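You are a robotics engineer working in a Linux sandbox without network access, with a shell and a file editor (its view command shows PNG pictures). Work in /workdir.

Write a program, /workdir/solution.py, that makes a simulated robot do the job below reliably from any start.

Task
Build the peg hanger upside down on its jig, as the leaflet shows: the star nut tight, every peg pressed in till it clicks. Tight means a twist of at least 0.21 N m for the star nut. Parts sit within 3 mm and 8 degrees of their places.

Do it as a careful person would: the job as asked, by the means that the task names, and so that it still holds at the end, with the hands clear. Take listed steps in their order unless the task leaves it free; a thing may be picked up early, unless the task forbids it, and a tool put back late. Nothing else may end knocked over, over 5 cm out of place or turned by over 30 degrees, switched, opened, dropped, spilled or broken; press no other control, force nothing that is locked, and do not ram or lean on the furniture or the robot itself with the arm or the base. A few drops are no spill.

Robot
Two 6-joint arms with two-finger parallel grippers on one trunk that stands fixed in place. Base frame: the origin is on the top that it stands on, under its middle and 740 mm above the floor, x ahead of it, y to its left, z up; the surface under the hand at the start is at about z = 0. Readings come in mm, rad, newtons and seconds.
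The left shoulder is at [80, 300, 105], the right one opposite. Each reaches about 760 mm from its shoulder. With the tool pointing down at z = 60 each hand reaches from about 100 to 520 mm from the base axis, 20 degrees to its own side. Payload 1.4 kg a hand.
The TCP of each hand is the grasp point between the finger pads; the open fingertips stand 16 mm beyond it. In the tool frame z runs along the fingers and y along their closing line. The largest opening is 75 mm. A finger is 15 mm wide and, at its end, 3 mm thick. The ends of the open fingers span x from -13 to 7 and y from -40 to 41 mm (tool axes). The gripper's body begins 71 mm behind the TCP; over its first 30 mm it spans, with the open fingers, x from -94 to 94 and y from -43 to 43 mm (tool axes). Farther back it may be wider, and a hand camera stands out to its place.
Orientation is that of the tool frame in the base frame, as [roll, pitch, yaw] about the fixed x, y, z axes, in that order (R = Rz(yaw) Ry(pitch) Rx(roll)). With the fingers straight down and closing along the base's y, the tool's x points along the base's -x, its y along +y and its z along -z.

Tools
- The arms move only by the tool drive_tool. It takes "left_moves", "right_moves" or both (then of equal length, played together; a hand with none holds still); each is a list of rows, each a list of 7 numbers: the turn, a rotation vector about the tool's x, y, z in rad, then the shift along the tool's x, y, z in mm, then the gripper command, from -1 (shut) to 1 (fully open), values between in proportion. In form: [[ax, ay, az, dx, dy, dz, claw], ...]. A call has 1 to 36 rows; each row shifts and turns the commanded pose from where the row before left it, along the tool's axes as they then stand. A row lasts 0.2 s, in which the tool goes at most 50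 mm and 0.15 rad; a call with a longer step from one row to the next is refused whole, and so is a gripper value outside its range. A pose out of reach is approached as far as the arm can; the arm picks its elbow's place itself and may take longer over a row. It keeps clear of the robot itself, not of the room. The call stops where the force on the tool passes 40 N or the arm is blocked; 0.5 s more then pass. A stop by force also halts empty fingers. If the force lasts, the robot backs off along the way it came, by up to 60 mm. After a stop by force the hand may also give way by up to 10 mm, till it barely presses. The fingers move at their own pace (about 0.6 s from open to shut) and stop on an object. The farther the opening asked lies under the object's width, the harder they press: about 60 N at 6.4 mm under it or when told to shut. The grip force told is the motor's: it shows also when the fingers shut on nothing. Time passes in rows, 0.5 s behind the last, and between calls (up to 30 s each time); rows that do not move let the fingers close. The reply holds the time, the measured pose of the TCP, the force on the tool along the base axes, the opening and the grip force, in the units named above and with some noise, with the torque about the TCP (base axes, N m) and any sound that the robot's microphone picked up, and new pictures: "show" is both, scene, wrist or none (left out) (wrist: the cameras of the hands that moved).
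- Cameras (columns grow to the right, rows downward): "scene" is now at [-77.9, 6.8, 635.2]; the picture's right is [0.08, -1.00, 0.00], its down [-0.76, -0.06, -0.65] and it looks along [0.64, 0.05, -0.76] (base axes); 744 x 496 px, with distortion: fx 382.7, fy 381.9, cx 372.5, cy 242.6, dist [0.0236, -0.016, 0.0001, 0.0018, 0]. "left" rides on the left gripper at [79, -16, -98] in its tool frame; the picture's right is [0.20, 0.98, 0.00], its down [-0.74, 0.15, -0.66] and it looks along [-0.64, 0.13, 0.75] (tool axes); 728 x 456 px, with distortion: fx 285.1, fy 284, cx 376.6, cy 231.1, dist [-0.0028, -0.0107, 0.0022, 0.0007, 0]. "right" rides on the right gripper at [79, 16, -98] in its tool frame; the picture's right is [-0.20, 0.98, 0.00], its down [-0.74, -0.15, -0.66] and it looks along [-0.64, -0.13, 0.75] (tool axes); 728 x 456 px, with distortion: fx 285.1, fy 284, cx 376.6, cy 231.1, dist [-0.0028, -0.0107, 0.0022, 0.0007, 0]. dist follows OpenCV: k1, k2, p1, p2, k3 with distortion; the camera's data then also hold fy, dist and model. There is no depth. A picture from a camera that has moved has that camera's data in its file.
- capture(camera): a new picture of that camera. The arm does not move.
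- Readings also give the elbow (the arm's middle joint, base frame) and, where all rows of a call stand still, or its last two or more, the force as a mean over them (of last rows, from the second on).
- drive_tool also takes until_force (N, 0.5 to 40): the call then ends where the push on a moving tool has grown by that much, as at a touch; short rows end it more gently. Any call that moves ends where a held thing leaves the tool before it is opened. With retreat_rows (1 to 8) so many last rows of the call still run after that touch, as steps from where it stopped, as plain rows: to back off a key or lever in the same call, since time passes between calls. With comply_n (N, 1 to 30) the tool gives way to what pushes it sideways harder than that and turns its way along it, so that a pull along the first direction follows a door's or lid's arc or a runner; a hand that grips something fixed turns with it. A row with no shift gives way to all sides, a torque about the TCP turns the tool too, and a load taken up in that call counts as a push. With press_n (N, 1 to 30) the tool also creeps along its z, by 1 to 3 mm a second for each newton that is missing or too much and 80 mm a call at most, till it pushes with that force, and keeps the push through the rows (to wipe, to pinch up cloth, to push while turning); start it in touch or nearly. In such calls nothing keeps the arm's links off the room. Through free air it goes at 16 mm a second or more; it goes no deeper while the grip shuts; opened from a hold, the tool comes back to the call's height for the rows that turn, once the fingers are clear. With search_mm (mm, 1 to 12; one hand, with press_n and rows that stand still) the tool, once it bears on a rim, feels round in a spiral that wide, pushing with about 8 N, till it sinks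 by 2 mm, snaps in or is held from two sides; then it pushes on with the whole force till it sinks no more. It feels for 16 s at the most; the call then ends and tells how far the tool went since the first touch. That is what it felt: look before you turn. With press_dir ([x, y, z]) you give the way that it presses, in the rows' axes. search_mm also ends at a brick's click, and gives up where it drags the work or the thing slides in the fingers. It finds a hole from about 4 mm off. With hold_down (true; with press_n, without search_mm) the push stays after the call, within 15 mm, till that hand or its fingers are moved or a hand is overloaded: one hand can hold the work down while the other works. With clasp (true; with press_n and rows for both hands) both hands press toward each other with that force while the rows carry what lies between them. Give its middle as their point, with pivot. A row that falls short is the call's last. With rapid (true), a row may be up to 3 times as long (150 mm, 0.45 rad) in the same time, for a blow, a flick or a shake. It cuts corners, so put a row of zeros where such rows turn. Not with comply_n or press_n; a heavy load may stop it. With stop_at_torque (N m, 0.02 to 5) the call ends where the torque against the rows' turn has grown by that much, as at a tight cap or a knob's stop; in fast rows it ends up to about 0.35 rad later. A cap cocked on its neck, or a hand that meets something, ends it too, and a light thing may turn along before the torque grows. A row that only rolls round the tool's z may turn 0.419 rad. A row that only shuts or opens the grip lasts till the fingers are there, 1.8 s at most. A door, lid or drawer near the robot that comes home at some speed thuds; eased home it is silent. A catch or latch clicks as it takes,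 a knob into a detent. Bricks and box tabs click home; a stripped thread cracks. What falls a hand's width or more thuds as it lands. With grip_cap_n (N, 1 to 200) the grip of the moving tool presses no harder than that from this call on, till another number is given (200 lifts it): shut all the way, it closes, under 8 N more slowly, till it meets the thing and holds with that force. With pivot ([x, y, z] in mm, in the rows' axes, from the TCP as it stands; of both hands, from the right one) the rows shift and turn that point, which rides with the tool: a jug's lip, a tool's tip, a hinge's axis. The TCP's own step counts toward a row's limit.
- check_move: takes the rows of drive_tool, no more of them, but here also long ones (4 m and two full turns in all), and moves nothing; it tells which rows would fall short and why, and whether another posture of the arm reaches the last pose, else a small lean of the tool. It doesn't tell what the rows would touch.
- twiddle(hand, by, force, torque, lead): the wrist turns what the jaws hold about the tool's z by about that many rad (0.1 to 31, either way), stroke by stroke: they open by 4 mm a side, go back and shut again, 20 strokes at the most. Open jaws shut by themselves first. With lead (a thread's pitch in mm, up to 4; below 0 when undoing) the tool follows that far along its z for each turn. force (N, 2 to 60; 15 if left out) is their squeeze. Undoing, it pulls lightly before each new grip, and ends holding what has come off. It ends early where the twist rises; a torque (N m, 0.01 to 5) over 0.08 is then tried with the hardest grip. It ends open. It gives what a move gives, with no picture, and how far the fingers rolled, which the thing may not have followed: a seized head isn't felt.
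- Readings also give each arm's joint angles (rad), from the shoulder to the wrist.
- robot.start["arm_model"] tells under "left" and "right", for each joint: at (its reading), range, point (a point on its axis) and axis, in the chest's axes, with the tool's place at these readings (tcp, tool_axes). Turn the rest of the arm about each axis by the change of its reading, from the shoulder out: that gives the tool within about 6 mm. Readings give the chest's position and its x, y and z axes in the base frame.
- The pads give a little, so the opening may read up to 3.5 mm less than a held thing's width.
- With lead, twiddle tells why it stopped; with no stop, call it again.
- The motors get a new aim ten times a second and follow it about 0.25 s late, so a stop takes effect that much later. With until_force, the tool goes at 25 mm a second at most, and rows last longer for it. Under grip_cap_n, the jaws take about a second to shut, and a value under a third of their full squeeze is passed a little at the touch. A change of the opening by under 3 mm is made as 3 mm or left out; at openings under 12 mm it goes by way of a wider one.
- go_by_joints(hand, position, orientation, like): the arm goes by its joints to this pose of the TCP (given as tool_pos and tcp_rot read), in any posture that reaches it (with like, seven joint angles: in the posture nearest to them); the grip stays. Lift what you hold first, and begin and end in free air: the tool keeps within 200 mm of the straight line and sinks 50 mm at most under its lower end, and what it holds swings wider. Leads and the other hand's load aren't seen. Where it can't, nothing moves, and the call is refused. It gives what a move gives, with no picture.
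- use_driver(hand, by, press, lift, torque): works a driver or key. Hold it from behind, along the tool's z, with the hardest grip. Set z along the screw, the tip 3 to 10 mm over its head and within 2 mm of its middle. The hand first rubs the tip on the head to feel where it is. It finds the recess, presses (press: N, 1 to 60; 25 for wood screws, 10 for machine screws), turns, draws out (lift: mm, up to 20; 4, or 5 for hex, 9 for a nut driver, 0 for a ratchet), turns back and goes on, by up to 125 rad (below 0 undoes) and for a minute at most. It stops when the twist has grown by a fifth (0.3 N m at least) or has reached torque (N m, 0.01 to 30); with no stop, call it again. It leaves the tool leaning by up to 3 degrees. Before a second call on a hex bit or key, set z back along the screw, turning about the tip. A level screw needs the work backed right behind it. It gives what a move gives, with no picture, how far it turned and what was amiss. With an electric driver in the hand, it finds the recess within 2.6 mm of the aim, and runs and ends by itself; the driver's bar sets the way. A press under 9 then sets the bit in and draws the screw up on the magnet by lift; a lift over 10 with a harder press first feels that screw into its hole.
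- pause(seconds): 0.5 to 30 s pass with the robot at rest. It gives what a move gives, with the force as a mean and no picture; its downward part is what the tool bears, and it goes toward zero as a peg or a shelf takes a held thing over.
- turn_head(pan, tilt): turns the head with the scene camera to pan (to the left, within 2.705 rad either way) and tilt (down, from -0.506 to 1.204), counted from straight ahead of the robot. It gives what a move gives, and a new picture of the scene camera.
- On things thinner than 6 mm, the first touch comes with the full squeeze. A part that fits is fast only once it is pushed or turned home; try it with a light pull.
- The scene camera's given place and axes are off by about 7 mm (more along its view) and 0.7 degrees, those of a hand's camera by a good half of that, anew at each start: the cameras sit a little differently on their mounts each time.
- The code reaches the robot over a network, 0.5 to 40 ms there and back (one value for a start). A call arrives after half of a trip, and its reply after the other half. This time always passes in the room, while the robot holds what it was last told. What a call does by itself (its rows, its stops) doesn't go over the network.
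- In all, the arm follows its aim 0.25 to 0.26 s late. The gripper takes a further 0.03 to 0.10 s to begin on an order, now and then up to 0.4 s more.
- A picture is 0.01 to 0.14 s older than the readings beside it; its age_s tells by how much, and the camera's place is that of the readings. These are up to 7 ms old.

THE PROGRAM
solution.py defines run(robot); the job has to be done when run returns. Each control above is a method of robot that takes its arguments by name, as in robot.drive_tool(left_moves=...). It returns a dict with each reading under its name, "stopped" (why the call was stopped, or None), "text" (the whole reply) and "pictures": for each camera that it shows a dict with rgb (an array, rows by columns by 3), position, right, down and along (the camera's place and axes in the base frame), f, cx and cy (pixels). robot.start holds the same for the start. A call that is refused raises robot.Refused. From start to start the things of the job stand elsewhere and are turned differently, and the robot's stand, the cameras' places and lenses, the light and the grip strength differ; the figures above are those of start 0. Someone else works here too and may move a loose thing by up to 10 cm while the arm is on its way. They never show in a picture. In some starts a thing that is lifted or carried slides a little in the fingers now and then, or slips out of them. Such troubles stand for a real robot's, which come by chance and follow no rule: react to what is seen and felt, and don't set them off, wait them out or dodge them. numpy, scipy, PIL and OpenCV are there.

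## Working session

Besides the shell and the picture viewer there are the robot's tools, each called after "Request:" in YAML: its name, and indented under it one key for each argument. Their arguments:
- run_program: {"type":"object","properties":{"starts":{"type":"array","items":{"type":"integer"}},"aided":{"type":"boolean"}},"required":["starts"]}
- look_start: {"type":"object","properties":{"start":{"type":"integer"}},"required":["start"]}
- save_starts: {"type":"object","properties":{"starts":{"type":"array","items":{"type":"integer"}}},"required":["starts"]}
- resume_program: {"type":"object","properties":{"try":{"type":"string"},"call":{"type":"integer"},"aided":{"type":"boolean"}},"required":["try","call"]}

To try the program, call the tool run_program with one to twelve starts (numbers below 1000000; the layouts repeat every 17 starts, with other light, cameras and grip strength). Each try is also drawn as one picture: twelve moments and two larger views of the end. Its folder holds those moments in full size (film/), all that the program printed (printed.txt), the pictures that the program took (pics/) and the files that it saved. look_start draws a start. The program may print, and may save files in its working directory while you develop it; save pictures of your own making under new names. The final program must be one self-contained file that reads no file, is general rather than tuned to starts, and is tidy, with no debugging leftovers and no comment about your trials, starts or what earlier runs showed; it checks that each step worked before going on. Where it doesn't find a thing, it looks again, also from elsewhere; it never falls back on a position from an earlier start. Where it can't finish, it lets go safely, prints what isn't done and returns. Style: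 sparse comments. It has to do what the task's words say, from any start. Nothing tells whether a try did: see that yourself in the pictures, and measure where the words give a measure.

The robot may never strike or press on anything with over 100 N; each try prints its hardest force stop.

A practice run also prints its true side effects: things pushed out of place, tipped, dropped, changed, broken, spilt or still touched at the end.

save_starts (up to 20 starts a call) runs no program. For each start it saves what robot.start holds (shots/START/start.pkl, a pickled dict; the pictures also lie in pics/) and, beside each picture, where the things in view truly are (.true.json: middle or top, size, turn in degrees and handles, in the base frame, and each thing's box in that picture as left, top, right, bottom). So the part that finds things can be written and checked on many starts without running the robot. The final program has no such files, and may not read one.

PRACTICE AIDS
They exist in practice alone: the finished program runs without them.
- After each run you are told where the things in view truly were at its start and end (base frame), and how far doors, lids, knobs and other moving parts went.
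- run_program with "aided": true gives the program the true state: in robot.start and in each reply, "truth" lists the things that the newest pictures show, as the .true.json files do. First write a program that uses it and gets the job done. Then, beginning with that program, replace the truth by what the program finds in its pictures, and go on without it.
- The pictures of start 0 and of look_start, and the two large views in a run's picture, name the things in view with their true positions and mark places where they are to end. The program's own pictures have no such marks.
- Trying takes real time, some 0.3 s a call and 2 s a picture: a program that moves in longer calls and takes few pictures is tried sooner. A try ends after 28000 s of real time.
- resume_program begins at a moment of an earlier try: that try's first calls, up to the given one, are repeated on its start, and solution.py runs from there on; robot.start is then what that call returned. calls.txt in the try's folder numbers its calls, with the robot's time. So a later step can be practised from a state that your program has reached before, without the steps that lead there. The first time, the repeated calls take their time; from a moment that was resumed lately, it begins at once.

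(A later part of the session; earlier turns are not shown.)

```bash
cd /workdir && cat src/d_arm.py src/e_plan.py
```

```text
# ---------------------------------------------------------------- keeping clear

FINGER_BALLS = np.array([(x, y, z, r) for z, xs, y, r in (
    (12.5, (-8, -2.5, 3), 1.5, 3), (5, (-12, -5, 2), 2, 3.5), (-3, (-18, -9, 1), 3, 4), (-13, (-27, -18, -9, 0), 4, 5),
    (-25, (-36, -19, -2), 7, 7), (-38, (-46, -25, -4), 10, 9), (-55, (-62, -35, -7), 13, 12),
    (-70, (-80, -44, -10), 12, 15)) for x in xs], float)
PALM_BALLS = np.array([(x, y, -90, 22) for x in (-68, -20) for y in (-28, 0, 28)]
                      + [(-44, 0, -120, 36), (-44, 0, -160, 36), (-85, 0, -105, 25)], float)


def moved_balls(T, balls):
    return np.c_[apply(T, balls[:, :3]), balls[:, 3]]


def hand_balls(hand, gap):
    """Balls that cover the gripper and its camera, in the tool's axes; the fingers come first."""
    finger = FINGER_BALLS + [0, gap / 2, 0, 0]
    camera, root = np.array([87., -17.5 * SIDE[hand], -108]), np.array([-44., 0, -135])
    stalk = [(*(camera + k * (root - camera)), 8) for k in (.18, .3, .42, .54, .66)]
    return np.vstack([finger, finger * [1, -1, 1, 1], PALM_BALLS, [(*camera, 19)], stalk])


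def arm_balls(hand, q, on_tool):
    points, axes, T = chain(hand, q)
    links = [(*(points[4] + 75 * axes[4] + k * (points[3] - points[4])), 48) for k in (-.3, .3)]
    links += [(*(points[i] + k * (points[i - 1] - points[i])), 44) for i, count in ((4, 2), (3, 5))
              for k in np.arange(count) / count]
    return np.vstack([moved_balls(T, on_tool), links])


def upper_arm_balls(hand, q):
    points = chain(hand, q)[0]
    return np.array([(*(points[1] + k * (points[2] - points[1])), 52) for k in np.linspace(-.25, 1, 8)])


class Obstacles:
    """Tells how far balls are from each of a list of things, and (last) from the table and the robot."""

    def __init__(self, things, balls=()):
        groups = [[(thing.T @ T, size) for T, size in thing.shape.blocks] for thing in things]
        groups.append([(pose((0, 0, -500)), (5000, 5000, 500, 0)), (pose((-30, 0, 350)), (70, 70, 350, 70))]
                      + [(pose(base + 70 * UP), (58, 58, 70, 58)) for base in BASE.values()]
                      + [(pose(ball[:3]), (ball[3],) * 4) for ball in balls])
        self.starts = np.cumsum([0] + [len(group) for group in groups[:-1]])
        self.frames = np.array([inv(T)[:3] for group in groups for T, _ in group])
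        self.sizes = np.array([size for group in groups for _, size in group], float)

    def gaps(self, balls):
        X = np.abs(self.frames[:, :, :3] @ balls[:, :3].T + self.frames[:, :, 3:])
        half_x, half_y, half_z, corner = self.sizes.T[:, :, None]
        dx, dy, dz = X[:, 0] - half_x + corner, X[:, 1] - half_y + corner, X[:, 2] - half_z
        level = np.hypot(np.maximum(dx, 0), np.maximum(dy, 0)) + np.minimum(np.maximum(dx, dy), 0) - corner
        gap = np.hypot(np.maximum(level, 0), np.maximum(dz, 0)) + np.minimum(np.maximum(level, dz), 0)
        return np.minimum.reduceat((gap - balls[:, 3]).min(1), self.starts)


# ---------------------------------------------------------------- calibration

class Calibration:
    """A Kalman filter for what lies between readings and truth. For each arm: the joints' offsets, their sag,
    their play (which changes as the arm moves) and the camera's seat; and a level shift of all that is on the table."""
    PLAY = np.array([2, 2.5, 2.5, 3, 3, 3]) * 1e-3
    SPREAD = np.r_[np.array([.8, .9, .9, 3, 2, 2]) * DEG, 0, 1.5e-5, 2e-5, 4e-5, 4e-5, 4e-5, PLAY, 4, 4, 7, [.5 * DEG] * 3]
    FIRST = {'left': 0, 'right': 24}

    def __init__(self):
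        self.x = np.zeros(51)
        self.P = np.diag(np.r_[self.SPREAD, self.SPREAD, 9, 9, 1.2 * DEG] ** 2)
        self.last = {}

    def slopes(self, hand, q):
        levers = jacobian(hand, q, apply(forward(hand, q), [-35, 0, -100]))[2] + [0, 250, 220, 40, 0, 0]
        return np.hstack([np.eye(6), np.diag(levers), np.eye(6)])

    def joint_errors(self, hand, q):
        k = self.FIRST[hand]
        return self.slopes(hand, q) @ self.x[k:k + 18]

    def seat(self, hand):
        k = self.FIRST[hand]
        return self.x[k + 18:k + 24]

    def moved_to(self, hand, q):
        keep = np.exp(-norm(q - self.last.get(hand, q)) / 0.6 - 0.03)
        self.last[hand] = q
        play = self.FIRST[hand] + np.arange(12, 18)
        self.x[play] *= keep
        self.P[play] *= keep
        self.P[:, play] *= keep
        self.P[play, play] += (1 - keep ** 2) * self.PLAY ** 2

    def seat_slopes(self, hand):
        J = np.zeros((6, 51))
        J[:, self.FIRST[hand] + 18:self.FIRST[hand] + 24] = np.eye(6)
        return J

    def camera_slopes(self, hand, q, camera, centre):
        """How the state moves the camera, in its own axes, against the things on the table."""
        J, own = self.seat_slopes(hand), np.kron(np.eye(2), camera[:3, :3].T)
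        k = self.FIRST[hand]
        J[:, k:k + 18] = own @ jacobian(hand, q, camera[:3, 3]) @ self.slopes(hand, q)
        J[:, 48:] = -own @ np.array([np.eye(6)[0], np.eye(6)[1], np.r_[np.cross(UP, camera[:3, 3] - centre), UP]]).T
        return J

    def spread(self, J):
        return J @ self.P @ J.T + np.diag([.15] * 3 + [.03 * DEG] * 3) ** 2

    def learn(self, J, change, cov):
        """Takes in a fit that began with the spread of J, moved the camera by change and left it cov.
        Returns the level shift (x, y, yaw) that is due for the things on the table."""
        before = self.spread(J)
        gain = self.P @ J.T @ np.linalg.inv(before)
        self.x += gain @ change
        self.P -= gain @ (before - cov) @ gain.T
        shift, self.x[48:] = self.x[48:].copy(), 0
        return shift


# ---------------------------------------------------------------- moving an arm

class Trouble(Exception):
    """A step did not go as planned."""


def read_pose(reply, hand):
    return pose(reply[hand + '_tool_pos'], Rotation.from_euler('xyz', reply[hand + '_tcp_rot']).as_matrix())


class Arm:
    """Moves one arm. Joint angles and poses are the true ones, as far as the calibration knows them."""
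    WIDEST, MOST_LEAD = 75., np.array([4, 4, 5, .03, .03, .03])

    def __init__(self, link, calibration, hand):
        self.link, self.calibration, self.hand = link, calibration, hand
        self.aim = self.wanted = self.reading
        self.claw = 2 * min(self.gap / self.WIDEST, 1) - 1
        self.camera_seat = inv(read_pose(link.reply, hand)) @ View(link.reply['pictures'][hand]).T
        self.held = self.hold = None

    @property
    def reading(self):
        return inverse(self.hand, read_pose(self.link.reply, self.hand))

    @property
    def q(self):
        return self.reading + self.calibration.joint_errors(self.hand, self.reading)

    @property
    def T(self):
        return forward(self.hand, self.q)

    @property
    def gap(self):
        return self.link.reply[self.hand + '_finger_gap']

    @property
    def mount(self):
        return nudged(self.camera_seat, self.calibration.seat(self.hand))

    def as_read(self, q):
        return q - self.calibration.joint_errors(self.hand, q - self.calibration.joint_errors(self.hand, q))

    def room(self, q):
        """How far these joint angles are from the nearest limit."""
        k = Calibration.FIRST[self.hand]
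        return joint_room(q - self.calibration.x[k:k + 6])

    def on_tool(self, gap=None):
        balls = hand_balls(self.hand, self.gap if gap is None else gap)
        return balls if self.held is None else np.vstack([balls, moved_balls(self.hold, self.held.shape.balls)])

    def balls(self):
        return np.vstack([arm_balls(self.hand, self.q, self.on_tool()), upper_arm_balls(self.hand, self.q)])

    def fingers(self):
        return [Body(FINGERS[side], inv(self.mount) @ pose((0, side * self.gap / 2, 0)), held=True) for side in FINGERS]

    def play(self, aims, **options):
        """Commands the joint readings in aims, one a row."""
        reply = self.link.reply
        for first in range(0, len(aims), 36):
            chunk = aims[first:first + 36]
            poses = [forward(self.hand, q) for q in (self.aim, *chunk)]
            rows = [[*np.roll(offset(A, B), 3).tolist(), self.claw] for A, B in zip(poses, poses[1:])]
            reply = self.link.call('drive_tool', **{self.hand + '_moves': rows}, **options)
            self.aim = self.wanted = chunk[-1]
            if reply['stopped'] or 'out of reach' in reply['text']:
                self.aim = self.wanted = self.reading
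                break
        if self.held and self.claw < 0 and ('left the tool' in reply['text'] or self.gap < 5):
            part, self.held = self.held, None
            part.T, part.state = self.T @ self.hold, 'lost'
            raise Trouble(f'the {part.kind} slipped out of the {self.hand} hand')
        return reply

    def rows_to(self, path, step):
        """Rows of at most step mm along a path of joint readings."""
        aims, last = [], self.aim
        for q in path:
            between = [forward(self.hand, last + k * (q - last)) for k in np.linspace(0, 1, 7)]
            moves = np.array([offset(A, B) for A, B in zip(between, between[1:])])
            count = int(6 * max(norm(moves[:, :3]).max() / step, norm(moves[:, 3:]).max() / min(.13, step / 120))) + 1
            aims += [last + (q - last) * (k + 1) / count for k in range(count)]
            last = q
        return aims

    def follow(self, path, step=35., **options):
        if any(q is None or joint_room(self.as_read(q)) < 0.003 for q in path):
            raise Trouble(f'out of the {self.hand} arm\'s reach')
        reply = self.play(self.rows_to(map(self.as_read, path), step), **options)
        if reply['stopped'] or 'out of reach' in reply['text']:
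            raise Trouble(f'the {self.hand} arm was stopped on its way')
        return reply

    def straight(self, goal):
        start = self.T
        count = int(norm(goal[:3, 3] - start[:3, 3]) / 12) + 1
        return [inverse(self.hand, pose(start[:3, 3] + (goal - start)[:3, 3] * k, blend(start, goal, k)[:3, :3]))
                for k in np.arange(1, count + 1) / count]

    def slide(self, goal, step=12., **options):
        return self.follow(self.straight(goal), step, **options)

    def track(self, goal, gain=.6, upward=1.):
        """A small step to a goal. The command leads by more, the more the steps before fell short."""
        wanted, aimed, now = (forward(self.hand, q) for q in (self.wanted, self.aim, self.reading))
        lead = apart(wanted, aimed) + gain * apart(now, wanted) * [1, 1, upward, 1, 1, 1]
        lead = np.clip(lead, -self.MOST_LEAD, self.MOST_LEAD)
        reply = self.follow([inverse(self.hand, pose(goal[:3, 3] + lead[:3], rotmat(lead[3:]) @ goal[:3, :3]))], 8)
        self.wanted = self.as_read(inverse(self.hand, goal))
        return reply

    def settle(self, goal, tolerance, point=(0, 0, 0), tries=6):
        """Steps till the point (tool axes) lies within tolerance of its goal; half of a miss in height counts."""
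        for _ in range(tries):
            if norm((apply(self.T, point) - apply(goal, point)) * [1, 1, .5]) < tolerance:
                return True
            self.track(goal, .8)
        return False

    def open(self, gap):
        self.claw = float(np.clip(2 * gap / self.WIDEST - 1, -1, 1))
        return self.play([self.aim])

    def shut(self, force=200):
        self.claw = -1.
        return self.play([self.aim] * 2, grip_cap_n=force)

    def sync(self):
        """After a stop the robot's command is not known exactly; this sets it to where the hand is."""
        self.aim = self.wanted = self.reading
        self.link.call('go_by_joints', hand=self.hand, position=self.link.reply[self.hand + '_tool_pos'],
                       orientation=self.link.reply[self.hand + '_tcp_rot'])

    def lifted(self, q, z, inward=0.):
        """Joint angles with the TCP raised to z, leaning out and drawn in as far as that takes."""
        T = forward(self.hand, q)
        out = unit((T[:3, 3] - BASE[self.hand]) * [1, 1, 0])
        for pitch in np.arange(0, 70, 2) * DEG:
            point = T[:3, 3] + UP * max(z - T[2, 3], 0) - out * inward
            higher = inverse(self.hand, pose(point, rotmat(np.cross(out, UP) * pitch) @ T[:3, :3]))
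            if self.room(higher) > min(0.05, self.room(q) - 1e-6):
                return higher
        return None


class Link:
    """The robot, and its newest readings."""

    def __init__(self, robot):
        self.robot, self.reply, self.sounds = robot, robot.start, []

    def call(self, tool, **arguments):
        reply = getattr(self.robot, tool)(**arguments)
        if 'left_tool_pos' in reply:
            self.reply = reply
        return reply


# ---------------------------------------------------------------- planning

class Thing:
    """Something on the table. Its state is fixed, loose, held or placed."""

    def __init__(self, kind, T, state='loose'):
        self.kind, self.shape, self.T, self.state = kind, SHAPES[kind], T, state
        self.checked = False


class Grasp:
    """Where the TCP lies in a part's axes, how wide the part is there, and how little that is liked."""

    def __init__(self, point, heading, lean, width, cost=0.):
        R = pointing(heading, lean)
        self.T, self.width, self.lean = pose(point - R @ [-1, 0, 6], R), width, lean
        self.opening, self.cost = width + 17, cost


def lowest_grip(lean):
    """The lowest that the middle of the pads may be over a surface."""
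    return 1.5 + 10 * np.cos(lean) + max(8 * np.sin(lean), -12 * np.sin(lean))


def grasps_of(kind):
    leans = np.arange(0, 51, 5) * DEG
    if kind == 'bar':
        return [Grasp((x, 0, lowest_grip(lean)), heading, lean, 16, cost + abs(lean - .1) * 3 + heading * .2)
                for x, cost in ((36, 0), (48, .3), (80, 1.5)) for heading in (0, np.pi) for lean in (-.35, -.17, *leans)]
    if kind in ('disc', 'nut'):
        floor, width = (4.6, 26) if kind == 'disc' else (0, 33)
        return [Grasp((0, 0, floor + lowest_grip(lean)), heading, lean, width, abs(lean - .2) * 3)
                for heading in np.arange(12) * 30 * DEG + (0 if kind == 'disc' else 0) for lean in leans]
    height = PEG_HEIGHT[kind]
    return [Grasp((0, 0, z), k * np.pi / 2, lean, PEG_WIDTH[kind] if k % 2 else 16, cost + abs(lean - .3) * 3 + (0 if k % 2 else .5))
            for k in range(4) for lean in leans for z, cost in ((.4 * height, 0), (.56 * height, .5))]


GRASPS = {kind: grasps_of(kind) for kind in ('bar', 'disc', 'nut', *PEG_HEIGHT)}
ENTRY = dict(bar=PIN_HEIGHT, disc=STUD_Z - PLATE_Z - BAR_TOP, nut=STUD_Z - PLATE_Z - BAR_TOP - DISC_TOP,
             **{colour: STEM for colour in PEG_HEIGHT})
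HOPELESS = 1000.


def clear_above(kind):
    """How far a hand rises to be clear of a part that it has let go."""
    return 22 + PEG_HEIGHT.get(kind, 20) * .7


def approach(arm, goal, grasp, kind, rise, obstacles):
    """The cost of coming down onto a TCP pose, the last rise mm without turning, and the gaps on that way."""
    path = [inverse(arm.hand, shifted(goal, UP * z)) for z in (0, rise / 2, rise)]
    room = min(map(arm.room, path))
    if room < 0.06 or kind in PEG_HEIGHT and rise > STEM + 5 and arm.room(path[0] + 34 * press_lead(arm.hand, path[0])) < .03:
        return None
    over = arm.lifted(path[-1], goal[2, 3] + max(rise, clear_above(kind)))
    if over is None:
        return None
    both = np.vstack([hand_balls(arm.hand, grasp.opening), hand_balls(arm.hand, grasp.width)[:2 * len(FINGER_BALLS)]])
    # The fingertips are meant to come close to what the part lies on.
    both[:, 3] += np.where(both[:, 2] > 10, -3, np.where(both[:, 2] < -80, 4, 0))
    gaps = np.min([obstacles.gaps(arm_balls(arm.hand, q, both)) for q in (*path, (path[-1] + over) / 2, over)], 0)
    reach = norm(goal[:2, 3] - BASE[arm.hand][:2])
    return 0.1 / room + (reach / 450) ** 2 + 2 * max(abs(path[0][5]) - 1.2, 0) + abs(path[0][4]), gaps


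def crowding(gap):
    return HOPELESS if gap < 1.5 else 8 / gap


class Options:
    """The ways in which each arm and grasp can get at each of some poses of a kind of part."""

    def __init__(self, arms, kind, poses, rise, others, grasps=None):
        stand_ins = [Thing(kind, choices[0]) for choices in poses]
        obstacles, self.ways = Obstacles(others + stand_ins), [[] for _ in poses]
        for arm, grasp, (i, choices) in itertools.product(arms, grasps or GRASPS[kind], enumerate(poses)):
            for T in choices:
                way = approach(arm, T @ grasp.T, grasp, kind, rise, obstacles)
                if way:
                    cost, gaps = way
                    fixed = min(gaps[-1], *gaps[:len(others)])
                    if crowding(fixed) < HOPELESS:
                        self.ways[i].append(((arm, grasp), T, cost, fixed, gaps[len(others):-1]))

    def costs(self, i, present):
        """The cost and pose for each (arm, grasp) at pose i, when the poses in present are taken by parts."""
        found = {}
        for key, T, cost, fixed, gaps in self.ways[i]:
            cost += crowding(min([fixed] + [gaps[k] for k in present if k != i]))
            if cost < found.get(key, (HOPELESS,))[0]:
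                found[key] = cost, T
        return found


def plan_step(arms, parts, seats, others):
    """The first move of the cheapest order that brings the parts to the seats: (part, seat's number, arm, grasp).
    Arm and grasp are None if no single grasp will do."""
    kind = parts[0].kind
    picks = Options(arms, kind, [[part.T] for part in parts], STEM + 4 if kind in PEG_HEIGHT else 6, others)
    places = Options(arms, kind, seats, ENTRY[kind] + 9, others)

    @functools.cache
    def best(loose, free):
        if not loose:
            return 0, None
        moves, taken = [], set(range(len(seats))) - free
        for (i, pick), (j, place) in itertools.product([(i, picks.costs(i, loose)) for i in loose],
                                                       [(j, places.costs(j, taken)) for j in free]):
            direct = [(pick[key][0] + place[key][0] + key[1].cost, key) for key in pick if key in place]
            detour = 40 + sum(min([cost for cost, _ in side.values()], default=200) for side in (pick, place))
            cost, key = min(direct + [(detour, (None, None))], key=lambda move: move[0])
            moves.append((cost + best(loose - {i}, free - {j})[0], (parts[i], j, *key)))
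        return min(moves, key=lambda move: move[0])
    return best(frozenset(range(len(parts))), frozenset(range(len(seats))))


def path_margin(arm, path, obstacles, on_tool):
    """The least gap along a path of joint angles, less what is wanted there: more, the farther from its ends."""
    samples = [a + (b - a) * k for a, b in zip(path, path[1:])
               for k in np.linspace(0, 1, int(np.abs(b - a).max() / 0.035) + 2)]
    balls = [arm_balls(arm.hand, q, on_tool) for q in samples]
    gaps = np.array([obstacles.gaps(b).min() for b in balls])
    run = np.r_[0, np.cumsum([norm(b[0, :3] - a[0, :3]) for a, b in zip(balls, balls[1:])])]
    wanted = np.minimum(24, np.minimum(gaps[0] + .15 * run, gaps[-1] + .15 * (run[-1] - run)) - 2)
    return np.min(gaps - wanted), gaps[len(gaps) // 8:-len(gaps) // 8].min(initial=99)


def route(arm, goal, obstacles):
    """A path of joint angles to the goal, over the things on the table."""
    start, on_tool, tried = arm.q, arm.on_tool(), []
    top = max(forward(arm.hand, q)[2, 3] for q in (start, goal))
    for inward, z in [(0, 0)] + list(itertools.product((0, 70, 150), top + np.array([0, 30, 60, 100, 150, 210]))):
        path = [start, arm.lifted(start, z, inward), arm.lifted(goal, z, inward), goal]
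        if any(q is None for q in path):
            continue
        margin, least = path_margin(arm, path, obstacles, on_tool)
        if margin >= 0:
            return path[1:], 38.
        tried.append((margin, least, path[1:]))
    _, least, path = max(tried, key=lambda entry: entry[0], default=(0, 0, None))
    if least < 3:
        raise Trouble(f'no free way for the {arm.hand} arm')
    return path, 12.


def viewpoint(arm, target, obstacles, distance, swing=0., gap=25.):
    """Joint angles from which the hand's camera sees the target from about that far, as steeply as it can."""
    radial = np.arctan2(*(target - BASE[arm.hand])[1::-1])
    sight = np.array([-np.sin(19 * DEG), .1 * SIDE[arm.hand], np.cos(19 * DEG)])
    options = itertools.product(np.arange(0, 61, 4), (0, 20, -20, 40, -40, 65, -65), (0, 25, 50, 90, 140, 200))
    for lean, turn, extra in sorted(options, key=lambda o: o[0] + .6 * abs(o[1]) + .35 * o[2]):
        R = pointing(radial + swing + turn * DEG, lean * DEG)
        q = inverse(arm.hand, pose(target - R @ (arm.camera_seat[:3, 3] + sight * (distance + extra)), R))
        if arm.room(q) > 0.06 and obstacles.gaps(arm_balls(arm.hand, q, arm.on_tool())).min() > gap:
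            return lean + .35 * extra + norm(target - BASE[arm.hand]) / 30, q
    return HOPELESS, None
```

```bash
cd /workdir && cat src/f_eyes.py
```

```text
# ---------------------------------------------------------------- keeping track of the table

def slack_of(T, shift, height, tilt, turn):
    """The covariance, in its own axes, of a pose that may be off by so much sideways, upward, in tilt and in yaw."""
    R = np.kron(np.eye(2), T[:3, :3].T)
    return R @ np.diag([shift, shift, height, tilt, tilt, turn]) ** 2 @ R.T


def body_of(thing):
    if thing.state == 'fixed':
        return Body(thing.shape, thing.T)
    if thing.state == 'placed':
        slack = dict(hub=(.7, .05, .001, .02), bar=(.7, .2, .002, .02), disc=(.7, .3, .005, .01), nut=(.7, .5, .01, .15))
        return Body(thing.shape, thing.T, slack_of(thing.T, *slack.get(thing.kind, (.6, .5, .02, .05))))
    slack = (5, .3, .025, .2) if thing.kind in PEG_HEIGHT else (6, .15, .002, .15)
    return Body(thing.shape, thing.T, slack_of(thing.T, *slack))


def turned_round(thing):
    """The other poses that look much like the thing's from afar."""
    if thing.kind == 'bar':
        return [thing.T @ upright(2 * thing.shape.middle[0], 0, 0, np.pi)]
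    turns = dict(nut=(20, 40), disc=()).get(thing.kind, (90,))
    return [thing.T @ upright(0, 0, 0, turn * DEG) for turn in turns]


class Bench:
    """The arms, the things on the table, and the looking that keeps both known."""

    def __init__(self, robot):
        self.link, self.calibration = Link(robot), Calibration()
        self.arms = [Arm(self.link, self.calibration, hand) for hand in HANDS]
        self.things = []

    def all(self, kind, state=None):
        return [t for t in self.things if t.kind == kind and state in (None, t.state)]

    def standing(self, *but):
        return [t for t in self.things if t.state not in ('held', 'lost') and t not in but]

    def other(self, arm):
        return self.arms[1 - self.arms.index(arm)]

    def obstacles(self, arm, *but):
        return Obstacles(self.standing(*but), self.other(arm).balls())

    @property
    def hub(self):
        return self.all('hub')[0].T

    @property
    def jig(self):
        return self.all('jig')[0].T

    def go(self, arm, q):
        if q is None:
            raise Trouble('out of reach')
        arm.follow(*route(arm, q, self.obstacles(arm)))

    def park(self, arm):
        heading = SIDE[arm.hand] * 25 * DEG
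        q = inverse(arm.hand, pose(BASE[arm.hand] + rz(heading) @ [240, 0, 250], pointing(heading, 30 * DEG)))
        if np.abs(q - arm.q).max() > 0.15:
            self.go(arm, q)

    def take_turn(self, arm):
        self.park(self.other(arm))

    # -------- the head's camera

    def scene_view(self, picture):
        view = View(picture)
        view.expect(view.T, np.diag([10, 10, 14, .015, .015, .015]) ** 2)
        for arm in self.arms:
            view.hide_balls(arm.balls())
        return view

    def scene_views(self):
        for pan, tilt in ((0, .87), (.5, .87), (-.5, .87), (0, 1.15), (1., .95), (-1., .95)):
            yield self.scene_view(self.link.call('turn_head', pan=pan, tilt=tilt)['pictures']['scene'])

    def hub_in(self, view, near, within, yaws):
        """The pose of the hub, as the view's camera is thought to stand, and the better pose of the camera."""
        given, best = view.T, (0, None, None)
        for T, yaw in itertools.product(search(view, SHAPES['disc'], pose(UP * (PLATE_Z - 8)), near, within, 3, [0.]), yaws):
            hub = upright(*T[:2, 3], 0, yaw)
            bodies = [Body(SHAPES[kind], hub) for kind in ('hub', 'jig')]
            up, middle = given[2, :3], apply(inv(given), hub[:3, 3])
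            level = np.array([np.r_[6 * given[0, :3], 0, 0, 0], np.r_[6 * given[1, :3], 0, 0, 0], .12 * np.r_[np.cross(middle, up), up]])
            trial = copy.copy(view)
            trial.expect(given, level.T @ level + view.spread)
            score = fit(trial, bodies, (8, 4, 3) if middle[2] > 450 else (20, 12, 6, 3))
            if score > best[0] and bodies[0].found(30) and bodies[1].support > .4:
                best = score, hub, trial.T
        return best[1:]

    def find_jig(self):
        for view in itertools.chain([self.scene_view(self.link.reply['pictures']['scene'])], self.scene_views()):
            hub, camera = self.hub_in(view, np.array([330, 0]), 420, np.arange(0, 90, 10) * DEG)
            if hub is not None:
                seen = view.T @ inv(camera) @ hub
                seen = upright(*apply(seen, UP * PLATE_Z)[:2], 0, yaw_of(seen))
                self.things = [Thing('hub', seen, 'fixed'), Thing('jig', seen, 'fixed')]
                view.T = seen @ inv(hub) @ camera
                return self.find_leaflet(view)
        raise Trouble('the hub and its jig are not to be seen')

    def find_leaflet(self, view):
        inside = [(0, y, z) for y in np.linspace(-195, 195, 7) for z in np.linspace(15, 282, 5)]
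        outside = [(0, y, z) for y in np.linspace(-200, 200, 7) for z in (-20, 317)]
        outside += [(0, y, z) for y in (-230, 230) for z in np.linspace(10, 290, 6)]
        grid = np.array(list(itertools.product(np.arange(-48, 401., 16), np.arange(-400, 401., 16), [0])))
        places, yaws = grid[norm(grid) > 140] + self.hub[:3, 3], np.arange(-85, 86, 5) * DEG
        scores = pattern_scores(view, view.colour('white'), apply(SHEET, inside), apply(SHEET, outside), places, yaws)
        for T, _ in best_places(scores, places, yaws, 50, 1, .25):
            body = Body(SHAPES['leaflet'], T, slack_of(T, 10, .3, .002, .05))
            fit(view, [body], blockers=[Body(SHAPES['jig'], self.hub)], steady=True)
            self.things = [t for t in self.things if t.kind != 'leaflet'] + [Thing('leaflet', body.T, 'fixed')]

    def align_scene(self, view):
        fit(view, [Body(t.shape, t.T) for t in self.things if t.state == 'placed' or t.kind in ('hub', 'jig')], (12, 6, 3))

    def spot(self, view, kind, count, near, within, rests=(np.eye(4),)):
        """Up to count parts of a kind that the view shows and that are not known yet."""
        shape, found = SHAPES[kind], []
        known = [Body(t.shape, t.T) for t in self.standing()]
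        taken = view.covered_by([b for b in known if b.shape.colour == shape.colour or b.shape is SHAPES['leaflet']], 1)
        for rest in rests:
            yaws = np.arange(0, 360 if kind == 'bar' or rest[2, 2] < .9 else 1, 5) * DEG
            for T in search(view, shape, rest, near, within, count + 4, yaws, taken):
                guess = Thing(kind, T)
                for T in [T] + turned_round(guess):
                    body = Body(shape, T, slack_of(T, 6, .15, .002, .15))
                    fit(view, [body], (8, 4, 3), known, steady=True)
                    if body.found(10):
                        found.append(body)
        kept = []
        for body in sorted(found, key=lambda b: -b.support * b.seen ** .3):
            thing = Thing(kind, body.T)
            balls = moved_balls(body.T, shape.balls * [1, 1, 1, 0])
            if len(kept) < count and Obstacles(self.standing() + kept).gaps(balls).min() > -1:
                kept.append(thing)
        return kept

    def find_stand(self, view):
        """The stand and its nine pegs, from the grid of the pegs' colours."""
        colours = np.max([view.colour(c) for c in PEG_HEIGHT], 0) * ~view.covered_by([body_of(t) for t in self.all('leaflet')], 3)
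        places = coloured_places(view, colours, STAND_TOP + 25, 3., self.hub[:3, 3], 520)
        nodes = STAND_PITCH * np.array(list(itertools.product((-1, 0, 1), (-1, 0, 1), [0])))
        inside = np.array([node + (x, y, z) for node in nodes for x, y, z in
                           ((0, 0, -20), (4, 4, -10), (-4, 4, -10), (4, -4, -10), (-4, -4, -10), (0, 0, 5), (0, 0, 18))])
        yaws = np.arange(0, 90, 2) * DEG
        if not len(places):
            return
        scores = pattern_scores(view, colours, inside, np.zeros((0, 3)), places, yaws)
        for T, _ in best_places(scores, places, yaws, 20, 1, .7):
            stand = Thing('stand', shifted(T, -UP * T[2, 3]))
            poses = [stand.T @ pose(node + UP * STAND_TOP) for node in nodes]
            axes = view.project(np.array([apply(P, np.outer(np.linspace(12, 44, 9), UP)) for P in poses]))
            kinds = ['yellow'] * 4 + ['red'] * 4 + ['green']
            match = np.array([sample(view.colour(kind), axes).mean(1) for kind in kinds])
            if view.shows(axes).mean() > .7:
                self.things += [stand] + [Thing(kinds[i], poses[j]) for i, j in zip(*linear_sum_assignment(-match))]

    def survey(self):
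        wanted = dict(bar=4, disc=1, nut=1)
        for number, view in enumerate(self.scene_views()):
            self.align_scene(view)
            if number == 0:
                self.find_leaflet(view)
            if not self.all('stand'):
                self.find_stand(view)
            for kind, count in wanted.items():
                if len(self.all(kind)) < count:
                    self.things += self.spot(view, kind, count - len(self.all(kind)), self.hub[:3, 3], 600)
            if self.all('stand') and all(len(self.all(kind)) == count for kind, count in wanted.items()):
                return

    # -------- the hands' cameras

    def learn(self, J, view):
        x, y, yaw = self.calibration.learn(J, offset(view.expected, view.T), view.cov)
        if self.things:
            middle = pose(self.jig[:3, 3])
            for thing in self.things:
                thing.T = middle @ upright(x, y, 0, yaw) @ inv(middle) @ thing.T

    def fit_fingers(self, arm, view):
        """Finds the camera's seat from the outline of the open fingers."""
        J, best = self.calibration.seat_slopes(arm.hand), (0, None)
        spread = self.calibration.spread(J)
        for guess in itertools.product(*[(0, -5, 5) if spread[0, 0] > 4 else (0,)] * 2, [0]):
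            trial = copy.copy(view)
            trial.expect(arm.mount, spread)
            trial.T = nudged(trial.T, np.r_[guess, 0, 0, 0])
            bodies = [Body(FINGERS[side], pose((0, side * arm.gap / 2, 0))) for side in FINGERS]
            score = fit(trial, bodies, (14, 8, 4, 3))
            if score > best[0] and min(b.support for b in bodies) > .65:
                best = score, trial
        if best[1]:
            best[1].cov = np.linalg.inv(np.linalg.inv(spread) * .8 + np.linalg.inv(best[1].cov) * .2)
            self.learn(J, best[1])

    def hand_view(self, arm, fingers=False):
        view = View(self.link.call('capture', camera=arm.hand)['pictures'][arm.hand])
        self.calibration.moved_to(arm.hand, arm.reading)
        if fingers:
            self.fit_fingers(arm, view)
        view.slopes = self.calibration.camera_slopes(arm.hand, arm.reading, arm.T @ arm.mount, self.jig[:3, 3])
        view.expect(arm.T @ arm.mount, self.calibration.spread(view.slopes))
        view.hidden = view.covered_by(arm.fingers(), 3)
        view.hidden[-45:] = True
        view.hide_balls(self.other(arm).balls())
        return view

    def calibrate(self, arm):
        """Looks at the hub from several sides."""
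        self.take_turn(arm)
        arm.open(Arm.WIDEST)
        good = 0
        for swing, distance in ((0, 230), (45, 185), (-45, 185), (20, 270), (-20, 200), (0, 300)):
            _, q = viewpoint(arm, apply(self.hub, UP * PLATE_Z), self.obstacles(arm), distance, swing * DEG, 35)
            if q is None:
                continue
            self.go(arm, q)
            view = self.hand_view(arm, fingers=True)
            if not good:
                hub, camera = self.hub_in(view, self.hub[:3, 3], 70, yaw_of(self.hub) + np.array([0, -.06, .06]))
                if hub is None:
                    continue
                view.T = self.hub @ inv(hub) @ camera
            bodies = [Body(t.shape, t.T) for t in self.things if t.kind in ('hub', 'jig')]
            fit(view, bodies, (16, 8, 4, 3) if good else (4, 3), self.blockers(view, 'hub', 'jig'))
            if bodies[0].found() and bodies[1].found():
                self.learn(view.slopes, view)
                good += 1
            if good == 3:
                break
        if not good:
            raise Trouble(f'the {arm.hand} hand does not see the hub')

    def in_view(self, view):
        near = []
        for thing in self.standing():
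            X = apply(inv(view.T) @ thing.T, thing.shape.points[::25])
            if thing.kind != 'leaflet' and np.any((X[:, 2] > 15) & (norm(X) < 420) & view.shows(view.pixels(X))):
                near.append(thing)
        return near

    def blockers(self, view, *but):
        return [Body(t.shape, t.T) for t in self.in_view(view) if t.kind not in but]

    def look(self, arm, hold_slack=None):
        """Takes a picture with the hand and brings up to date what it shows. Returns the view and each thing's body."""
        view = self.hand_view(arm)
        bodies = {thing: body_of(thing) for thing in self.in_view(view)}
        if arm.held:
            R = np.kron(np.eye(2), arm.hold[:3, :3].T)
            slack = R @ np.diag(hold_slack or [1, .5, 1, .015, .03, .015]) ** 2 @ R.T
            bodies[arm.held] = Body(arm.held.shape, inv(arm.mount) @ arm.hold, slack, held=True)
        for thing, body in bodies.items():
            if thing.state == 'loose' and not thing.checked:
                bodies[thing] = self.tell_apart(view, thing, [b for b in bodies.values() if b is not body])
        if not bodies:
            return view, bodies
        fit(view, list(bodies.values()), (9, 5, 3))
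        good = [body for body in bodies.values() if body.found(4)]
        if not good:
            return view, bodies
        fit(view, good, (3,), [body for body in bodies.values() if body not in good])
        self.learn(view.slopes, view)
        follow = arm.T @ arm.mount @ inv(view.T)
        for thing, body in bodies.items():
            if body.found() and body.held:
                arm.hold = arm.mount @ body.T
            elif body.found(25) and body.slack is not None:
                thing.T = follow @ body.T
        return view, bodies

    def tell_apart(self, view, thing, blockers):
        """The body of a thing in whichever of its like poses fits the view best."""
        trials = [body_of(Thing(thing.kind, T)) for T in [thing.T] + turned_round(thing)]
        for body in trials:
            trial = copy.copy(view)
            fit(trial, [body], (14, 8, 4, 3), blockers)
            body.T = view.T @ inv(trial.T) @ body.T
        trials.sort(key=lambda body: -body.support)
        lead = trials[0].support - trials[-1].support
        thing.checked = trials[0].found(60) and (thing.kind in ('disc', 'nut') or lead > 0.03)
        return trials[0]
```

```bash
cd /workdir && cat src/g_job.py
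```

```text
# ---------------------------------------------------------------- the job

class Job(Bench):
    def seats(self, kind):
        """The free seats for a kind of part, each as the list of poses in which the part may sit there."""
        if kind == 'bar':
            seats = [[self.hub @ T @ upright(PIN_AT, 0, PLATE_Z)] for T in QUARTERS]
        elif kind in SOCKET_AT:
            seats = [[bar.T @ upright(SOCKET_AT[kind], 0, SOCKET_TOP, yaw) for yaw in (0, np.pi)]
                     for bar in self.all('bar', 'placed')]
        else:
            z = PLATE_Z + BAR_TOP + dict(disc=0, nut=DISC_TOP, green=DISC_TOP + NUT_TOP)[kind]
            seats = [[self.hub @ upright(0, 0, z, yaw * DEG) for yaw in range(0, 360, 90 if kind == 'green' else 20)]]
        return [seat for seat in seats if all(norm((t.T - seat[0])[:2, 3]) > 12 for t in self.all(kind, 'placed'))]

    def seat_near(self, kind, T):
        """The seat's pose that is most like T."""
        return min(itertools.chain(*self.seats(kind)), key=lambda S: norm(offset(S, T) * [1, 1, 1, 20, 20, 20]))

    def inspect(self, part):
        """Looks at a loose part from near by."""
        target = apply(part.T, part.shape.middle)
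        for distance, swing in ((185, 0), (170, .7), (170, -.7)):
            (_, q), arm = min([(viewpoint(arm, target, Obstacles(self.standing()), distance, swing), arm)
                               for arm in self.arms], key=lambda entry: entry[0][0])
            self.take_turn(arm)
            arm.open(Arm.WIDEST)
            self.go(arm, q)
            self.look(arm)
            if part.checked:
                return
        raise Trouble(f'cannot make out the {part.kind}')

    def see_again(self, arm, part):
        body = self.look(arm)[1].get(part)
        if body is None or not body.found(25):
            part.state = 'lost'
            raise Trouble(f'the {part.kind} is not where it was')

    def find_again(self, part):
        for arm in self.arms:
            self.park(arm)
        for view in self.scene_views():
            self.align_scene(view)
            for found in self.spot(view, part.kind, 1, self.hub[:3, 3], 600):
                part.T, part.state, part.checked = found.T, 'loose', False
                return
        raise Trouble(f'cannot find the {part.kind}')

    def fetch(self, kind):
        for _ in range(3):
            try:
                for part in self.all(kind, 'lost'):
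                    self.find_again(part)
                parts, seats = self.all(kind, 'loose'), self.seats(kind)
                for part in parts:
                    if not part.checked:
                        self.inspect(part)
                _, (part, j, arm, grasp) = plan_step(self.arms, parts, seats, self.standing(*parts))
                self.pick(arm, part, grasp)
                return arm, grasp, self.seats(kind)[j]
            except Trouble:
                pass

    def reach_round(self, arm, part, grasp, place=None):
        """Brings the open fingers round a part, or round the place (a function) where it ought to be."""
        def over(height):
            goal = (place() if place else part.T) @ grasp.T
            return arm.lifted(inverse(arm.hand, goal), goal[2, 3] + height)
        self.take_turn(arm)
        arm.open(grasp.opening)
        clear = clear_above(part.kind)
        if part.state == 'loose':
            self.go(arm, over(85))
            self.see_again(arm, part)
            arm.follow([over(85), over(clear)], 20)
        else:
            self.go(arm, over(clear))
        self.see_again(arm, part)
        arm.follow([over(clear), over((clear + 13) / 2), over(13)], 10)
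        for height in (8, 4, 0):
            arm.track(forward(arm.hand, over(height)))
        arm.settle(forward(arm.hand, over(0)), .9)

    def withdraw(self, arm, kind):
        arm.follow([arm.lifted(arm.q, arm.T[2, 3] + z) for z in (10, 25, clear_above(kind) + 15)], 10)

    def pick(self, arm, part, grasp):
        self.reach_round(arm, part, grasp)
        hold = inv(arm.T) @ part.T
        arm.shut()
        if abs(arm.gap - grasp.width + 1.5) > 4:
            raise Trouble(f'missed the {part.kind}')
        arm.held, arm.hold, part.state = part, hold, 'held'
        start = arm.T
        arm.slide(shifted(start, UP * (STEM + 4)), 5) if part.kind in PEG_HEIGHT else None
        arm.follow([arm.lifted(arm.q, start[2, 3] + 45)], 15)
        self.look(arm, [1.5, 1.5, 1.5, .03, .05, .03])

    def tool_for(self, arm, T, height=0.):
        return shifted(T, UP * height) @ inv(arm.hold)

    def bring_over(self, arm, seat):
        """Brings the held part just over its seat; returns the seat's pose as last seen."""
        kind = arm.held.kind
        ways = Options([arm], kind, [seat], ENTRY[kind] + 9, self.standing(), [held_grasp(arm)]).costs(0, ())
        if not ways:
            raise Trouble(f'cannot reach the seat of the {kind}')
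        T = next(iter(ways.values()))[1]
        near = inverse(arm.hand, self.tool_for(arm, T, ENTRY[kind] + 9))
        self.go(arm, arm.lifted(near, forward(arm.hand, near)[2, 3] + 25))
        self.look(arm)
        T = self.seat_near(kind, T)
        arm.slide(self.tool_for(arm, T, ENTRY[kind] + 12), 8)
        for height in (9, 6.5, 4):
            arm.track(self.tool_for(arm, T, ENTRY[kind] + height))
        return self.aim_at(arm, T)

    def aim_at(self, arm, T):
        kind = arm.held.kind
        self.look(arm)
        T = self.seat_near(kind, T)
        goal, point = self.tool_for(arm, T, ENTRY[kind] + 3), apply(arm.hold, UP * -STEM * (kind in PEG_HEIGHT))
        arm.track(goal)
        arm.settle(goal, .6, point)
        return T

    def height(self, arm, T):
        return (arm.T @ arm.hold - T)[2, 3]

    def feel_in(self, arm, T):
        """Dabs the held part on its seat and around it till it sinks in; returns where the seat turned out to be."""
        entry, point = ENTRY[arm.held.kind], apply(arm.hold, UP * -STEM * (arm.held.kind in PEG_HEIGHT))
        for step in np.vstack([(0, 0), ring(1.3, 6), ring(2.5, 10)]):
            S = shifted(T, np.r_[step, 0])
            arm.track(self.tool_for(arm, S, entry + 2.5))
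            arm.settle(self.tool_for(arm, S, entry + 2.5), .6, point, 4)
            for depth, gain in ((.5, .5), (3, .2), (5.5, 0)):
                arm.track(self.tool_for(arm, S, entry - depth), gain, upward=0)
            if self.height(arm, T) < entry - 2.8:
                return shifted(S, (arm.T @ arm.hold - S)[:3, 3] * [.6, .6, 0])
        arm.track(self.tool_for(arm, T, entry + 3))
        raise Trouble(f'the {arm.held.kind} does not go in')

    def lower(self, arm, T):
        """Lowers the held part along its pin or stud as far as it goes."""
        for height in [*np.arange(ENTRY[arm.held.kind] - 8, 0, -5), -1, -2.5]:
            arm.track(self.tool_for(arm, T, height), .2, upward=0)
            if self.height(arm, T) > max(height, 0) + 3.5:
                break
        return self.height(arm, T)

    def let_go(self, arm):
        part, arm.held = arm.held, None
        part.T, part.state = arm.T @ arm.hold, 'placed'
        arm.open(arm.gap + 18)
        self.withdraw(arm, part.kind)

    def press(self, arm, T):
        """Presses the held peg straight down, ever harder, till it snaps in."""
        def resting():
            return arm.as_read(inverse(arm.hand, self.tool_for(arm, T, max(self.height(arm, T), 0))))
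        snapped = False
        for force in (4, 7, 10, 13, 16, 19, 22, 25, 28, 31, 34):
            reply = arm.play(arm.rows_to([resting() + force * press_lead(arm.hand, arm.q)], 20))
            say('      press', force, reply[arm.hand + '_force'], apart(T, arm.T @ arm.hold) * [1, 1, 1, 57, 57, 57])
            snapped = bool(re.search('heard:.*(snap|click)', reply['text']))
            if DEBUG: DEBUG(force)
            if snapped or reply['stopped']:
                break
        arm.play(arm.rows_to([resting()], 8))
        return snapped

    # -------- the nut

    def nut_height(self):
        return self.all('nut')[0].T[2, 3] - NUT_SEAT

    def turn_assembly(self, angle):
        turn = self.hub @ upright(0, 0, 0, angle) @ inv(self.hub)
        for thing in self.things:
            if thing.state == 'placed':
                thing.T = turn @ thing.T

    def crooked(self, bar):
        return wrap(yaw_of(bar.T) - yaw_of(self.hub), np.pi / 2)

    def askew(self):
        """How far the bars, taken together, are turned from the jig's rails."""
        return np.mean([wrap(np.arctan2(*apply(inv(self.jig) @ bar.T, (120, 0, 0))[1::-1]), np.pi / 2) for bar in self.all('bar')])

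    def straighten(self, bar):
        """Lines a bar up with the hub by closing the fingers to its width."""
        def place():
            return bar.T @ upright(0, 0, 0, -self.crooked(bar))
        grasps = [Grasp((x, 0, lowest_grip(lean) + 1), heading, lean, 23, abs(lean - .1) * 3)
                  for x in (85, 100) for heading in (0, np.pi) for lean in np.arange(-20, 51, 10) * DEG]
        ways = Options(self.arms, 'bar', [[place()]], 6, self.standing(bar), grasps).costs(0, ())
        if not ways:
            raise Trouble('cannot reach a crooked bar')
        arm, grasp = min(ways, key=lambda key: ways[key][0] + key[1].cost)
        self.reach_round(arm, bar, grasp, place)
        arm.settle(place() @ grasp.T, .5)
        arm.open(16.8)
        arm.play([arm.aim])
        bar.T = place()
        arm.open(grasp.opening)
        self.withdraw(arm, 'bar')
        self.look(arm)


class Spanner:
    """A hand that turns the nut, stroke by stroke."""

    def __init__(self, job):
        self.job, self.nut = job, job.all('nut')[0]
        obstacles, ways = Obstacles(job.standing(self.nut)), []
        for self.arm, self.lean in itertools.product(job.arms, np.arange(10, 41, 5) * DEG):
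            radial = np.arctan2(*(job.hub[:3, 3] - BASE[self.arm.hand])[1::-1])
            headings = radial + np.arange(-120, 121, 10) * DEG
            costs = np.array([self.cost(heading, obstacles) for heading in headings])
            for span in (6, 12, 18):
                for k in range(span, len(costs) - 1):
                    ways.append((costs[k - span:k + 2].max() + 60 / span + 8 * self.lean, self.arm, self.lean, headings[k], headings[k - span]))
        cost, self.arm, self.lean, self.first, self.last = min(ways, key=lambda way: way[0])
        if cost > HOPELESS:
            raise Trouble('no hand can turn the nut')

    def grasp(self, heading):
        return Grasp((0, 0, 12), heading, self.lean, 33)

    def place(self):
        return pose(self.job.hub[:3, 3] * [1, 1, 0] + UP * self.nut.T[2, 3])

    def tool(self, heading, rise=0.):
        return shifted(self.place() @ self.grasp(heading).T, UP * rise)

    def cost(self, heading, obstacles):
        way = approach(self.arm, self.tool(heading), self.grasp(heading), 'nut', 6, obstacles)
        return way[0] + crowding(way[1].min()) if way else HOPELESS

    def start(self):
        """The heading at which the pads lie flat on two of the nut's lobes each."""
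        return self.first + wrap(yaw_of(self.nut.T) + 30 * DEG - self.first + 22 * DEG, 60 * DEG) - 22 * DEG

    def get_on(self):
        self.heading = self.start()
        self.job.reach_round(self.arm, self.nut, self.grasp(self.heading), self.place)

    def swing(self, heading, rise=0.):
        count = int(abs(heading - self.heading) / .124) + 1
        between = np.linspace(self.heading, heading, count + 1)[1:]
        self.heading = heading
        return self.arm.follow([inverse(self.arm.hand, self.tool(h, rise)) for h in between], 16)

    def turn(self, heading):
        """Turns the gripped nut to a heading; returns the twist against tightening."""
        turn = heading - self.heading
        self.nut.T = self.nut.T @ upright(0, 0, PITCH * turn / (2 * np.pi), turn)
        return self.swing(heading, -.8)[self.arm.hand + '_moment'][2]

    def grip(self, tolerance):
        self.swing(self.start())
        self.arm.settle(self.tool(self.heading), tolerance)
        self.arm.shut()
        if not 27 < self.arm.gap < 38:
            raise Trouble('missed the nut')

    def stroke(self, limit):
        """One stroke, cut short where the twist reaches the limit; tells whether it did."""
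        near = self.job.nut_height() < 2
        self.grip(.8 if near else 1.6)
        twists = [0.]
        while self.heading > self.last + 1e-3:
            step = 60 if not near else 20 if twists[-1] < .25 else 6
            twists.append(self.turn(max(self.heading - step * DEG, self.last)))
            say('      twist', round((self.heading - self.first) * 57.3), twists[-1], self.arm.gap, (self.arm.aim - self.arm.reading) * 1000)
            if twists[-1] > limit and np.mean([self.job.link.call('pause', seconds=.5)[self.arm.hand + '_moment'][2] for _ in range(2)]) > limit - .05:
                return True
        return False

    def ease(self):
        """Takes the twist off the wrist."""
        self.arm.play([self.arm.aim + (self.arm.reading - self.arm.aim) * k for k in (.5, 1)])
        self.heading += apart(self.tool(self.heading), self.arm.T)[5]

    def release(self):
        self.ease()
        self.arm.open(50)

    def screw(self, limit, height):
        """Screws the nut down to a height, or till the twist reaches the limit: then it stays gripped."""
        for number in range(40):
            if self.job.nut_height() < height:
                return False
            if self.stroke(limit):
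                return True
            self.release() if self.job.nut_height() < 2 else self.arm.open(50)
            if number % 4 == 0 or self.job.nut_height() < 2.5:
                self.job.look(self.arm); assembly(self.job, number)
        raise Trouble('the nut does not get tight')

    def square(self):
        """Turns the whole hanger by its tight nut till it lies square on the jig."""
        self.ease()
        for _ in range(4):
            self.job.look(self.arm); assembly(self.job, 'square')
            off = self.job.askew()
            if abs(off) < .4 * DEG:
                break
            before = self.arm.T
            goal = shifted(pose(R=rz(-off)) @ shifted(before, -self.place()[:3, 3]), self.place()[:3, 3])
            self.arm.aim, self.arm.wanted = self.arm.aim, self.arm.aim
            for _ in range(2):
                self.arm.track(goal, .5)
            self.job.turn_assembly(apart(before, self.arm.T)[5])


def held_grasp(arm):
    grasp = Grasp(np.zeros(3), 0, 0, arm.gap + 1.5)
    grasp.T = inv(arm.hold)
    return grasp
```

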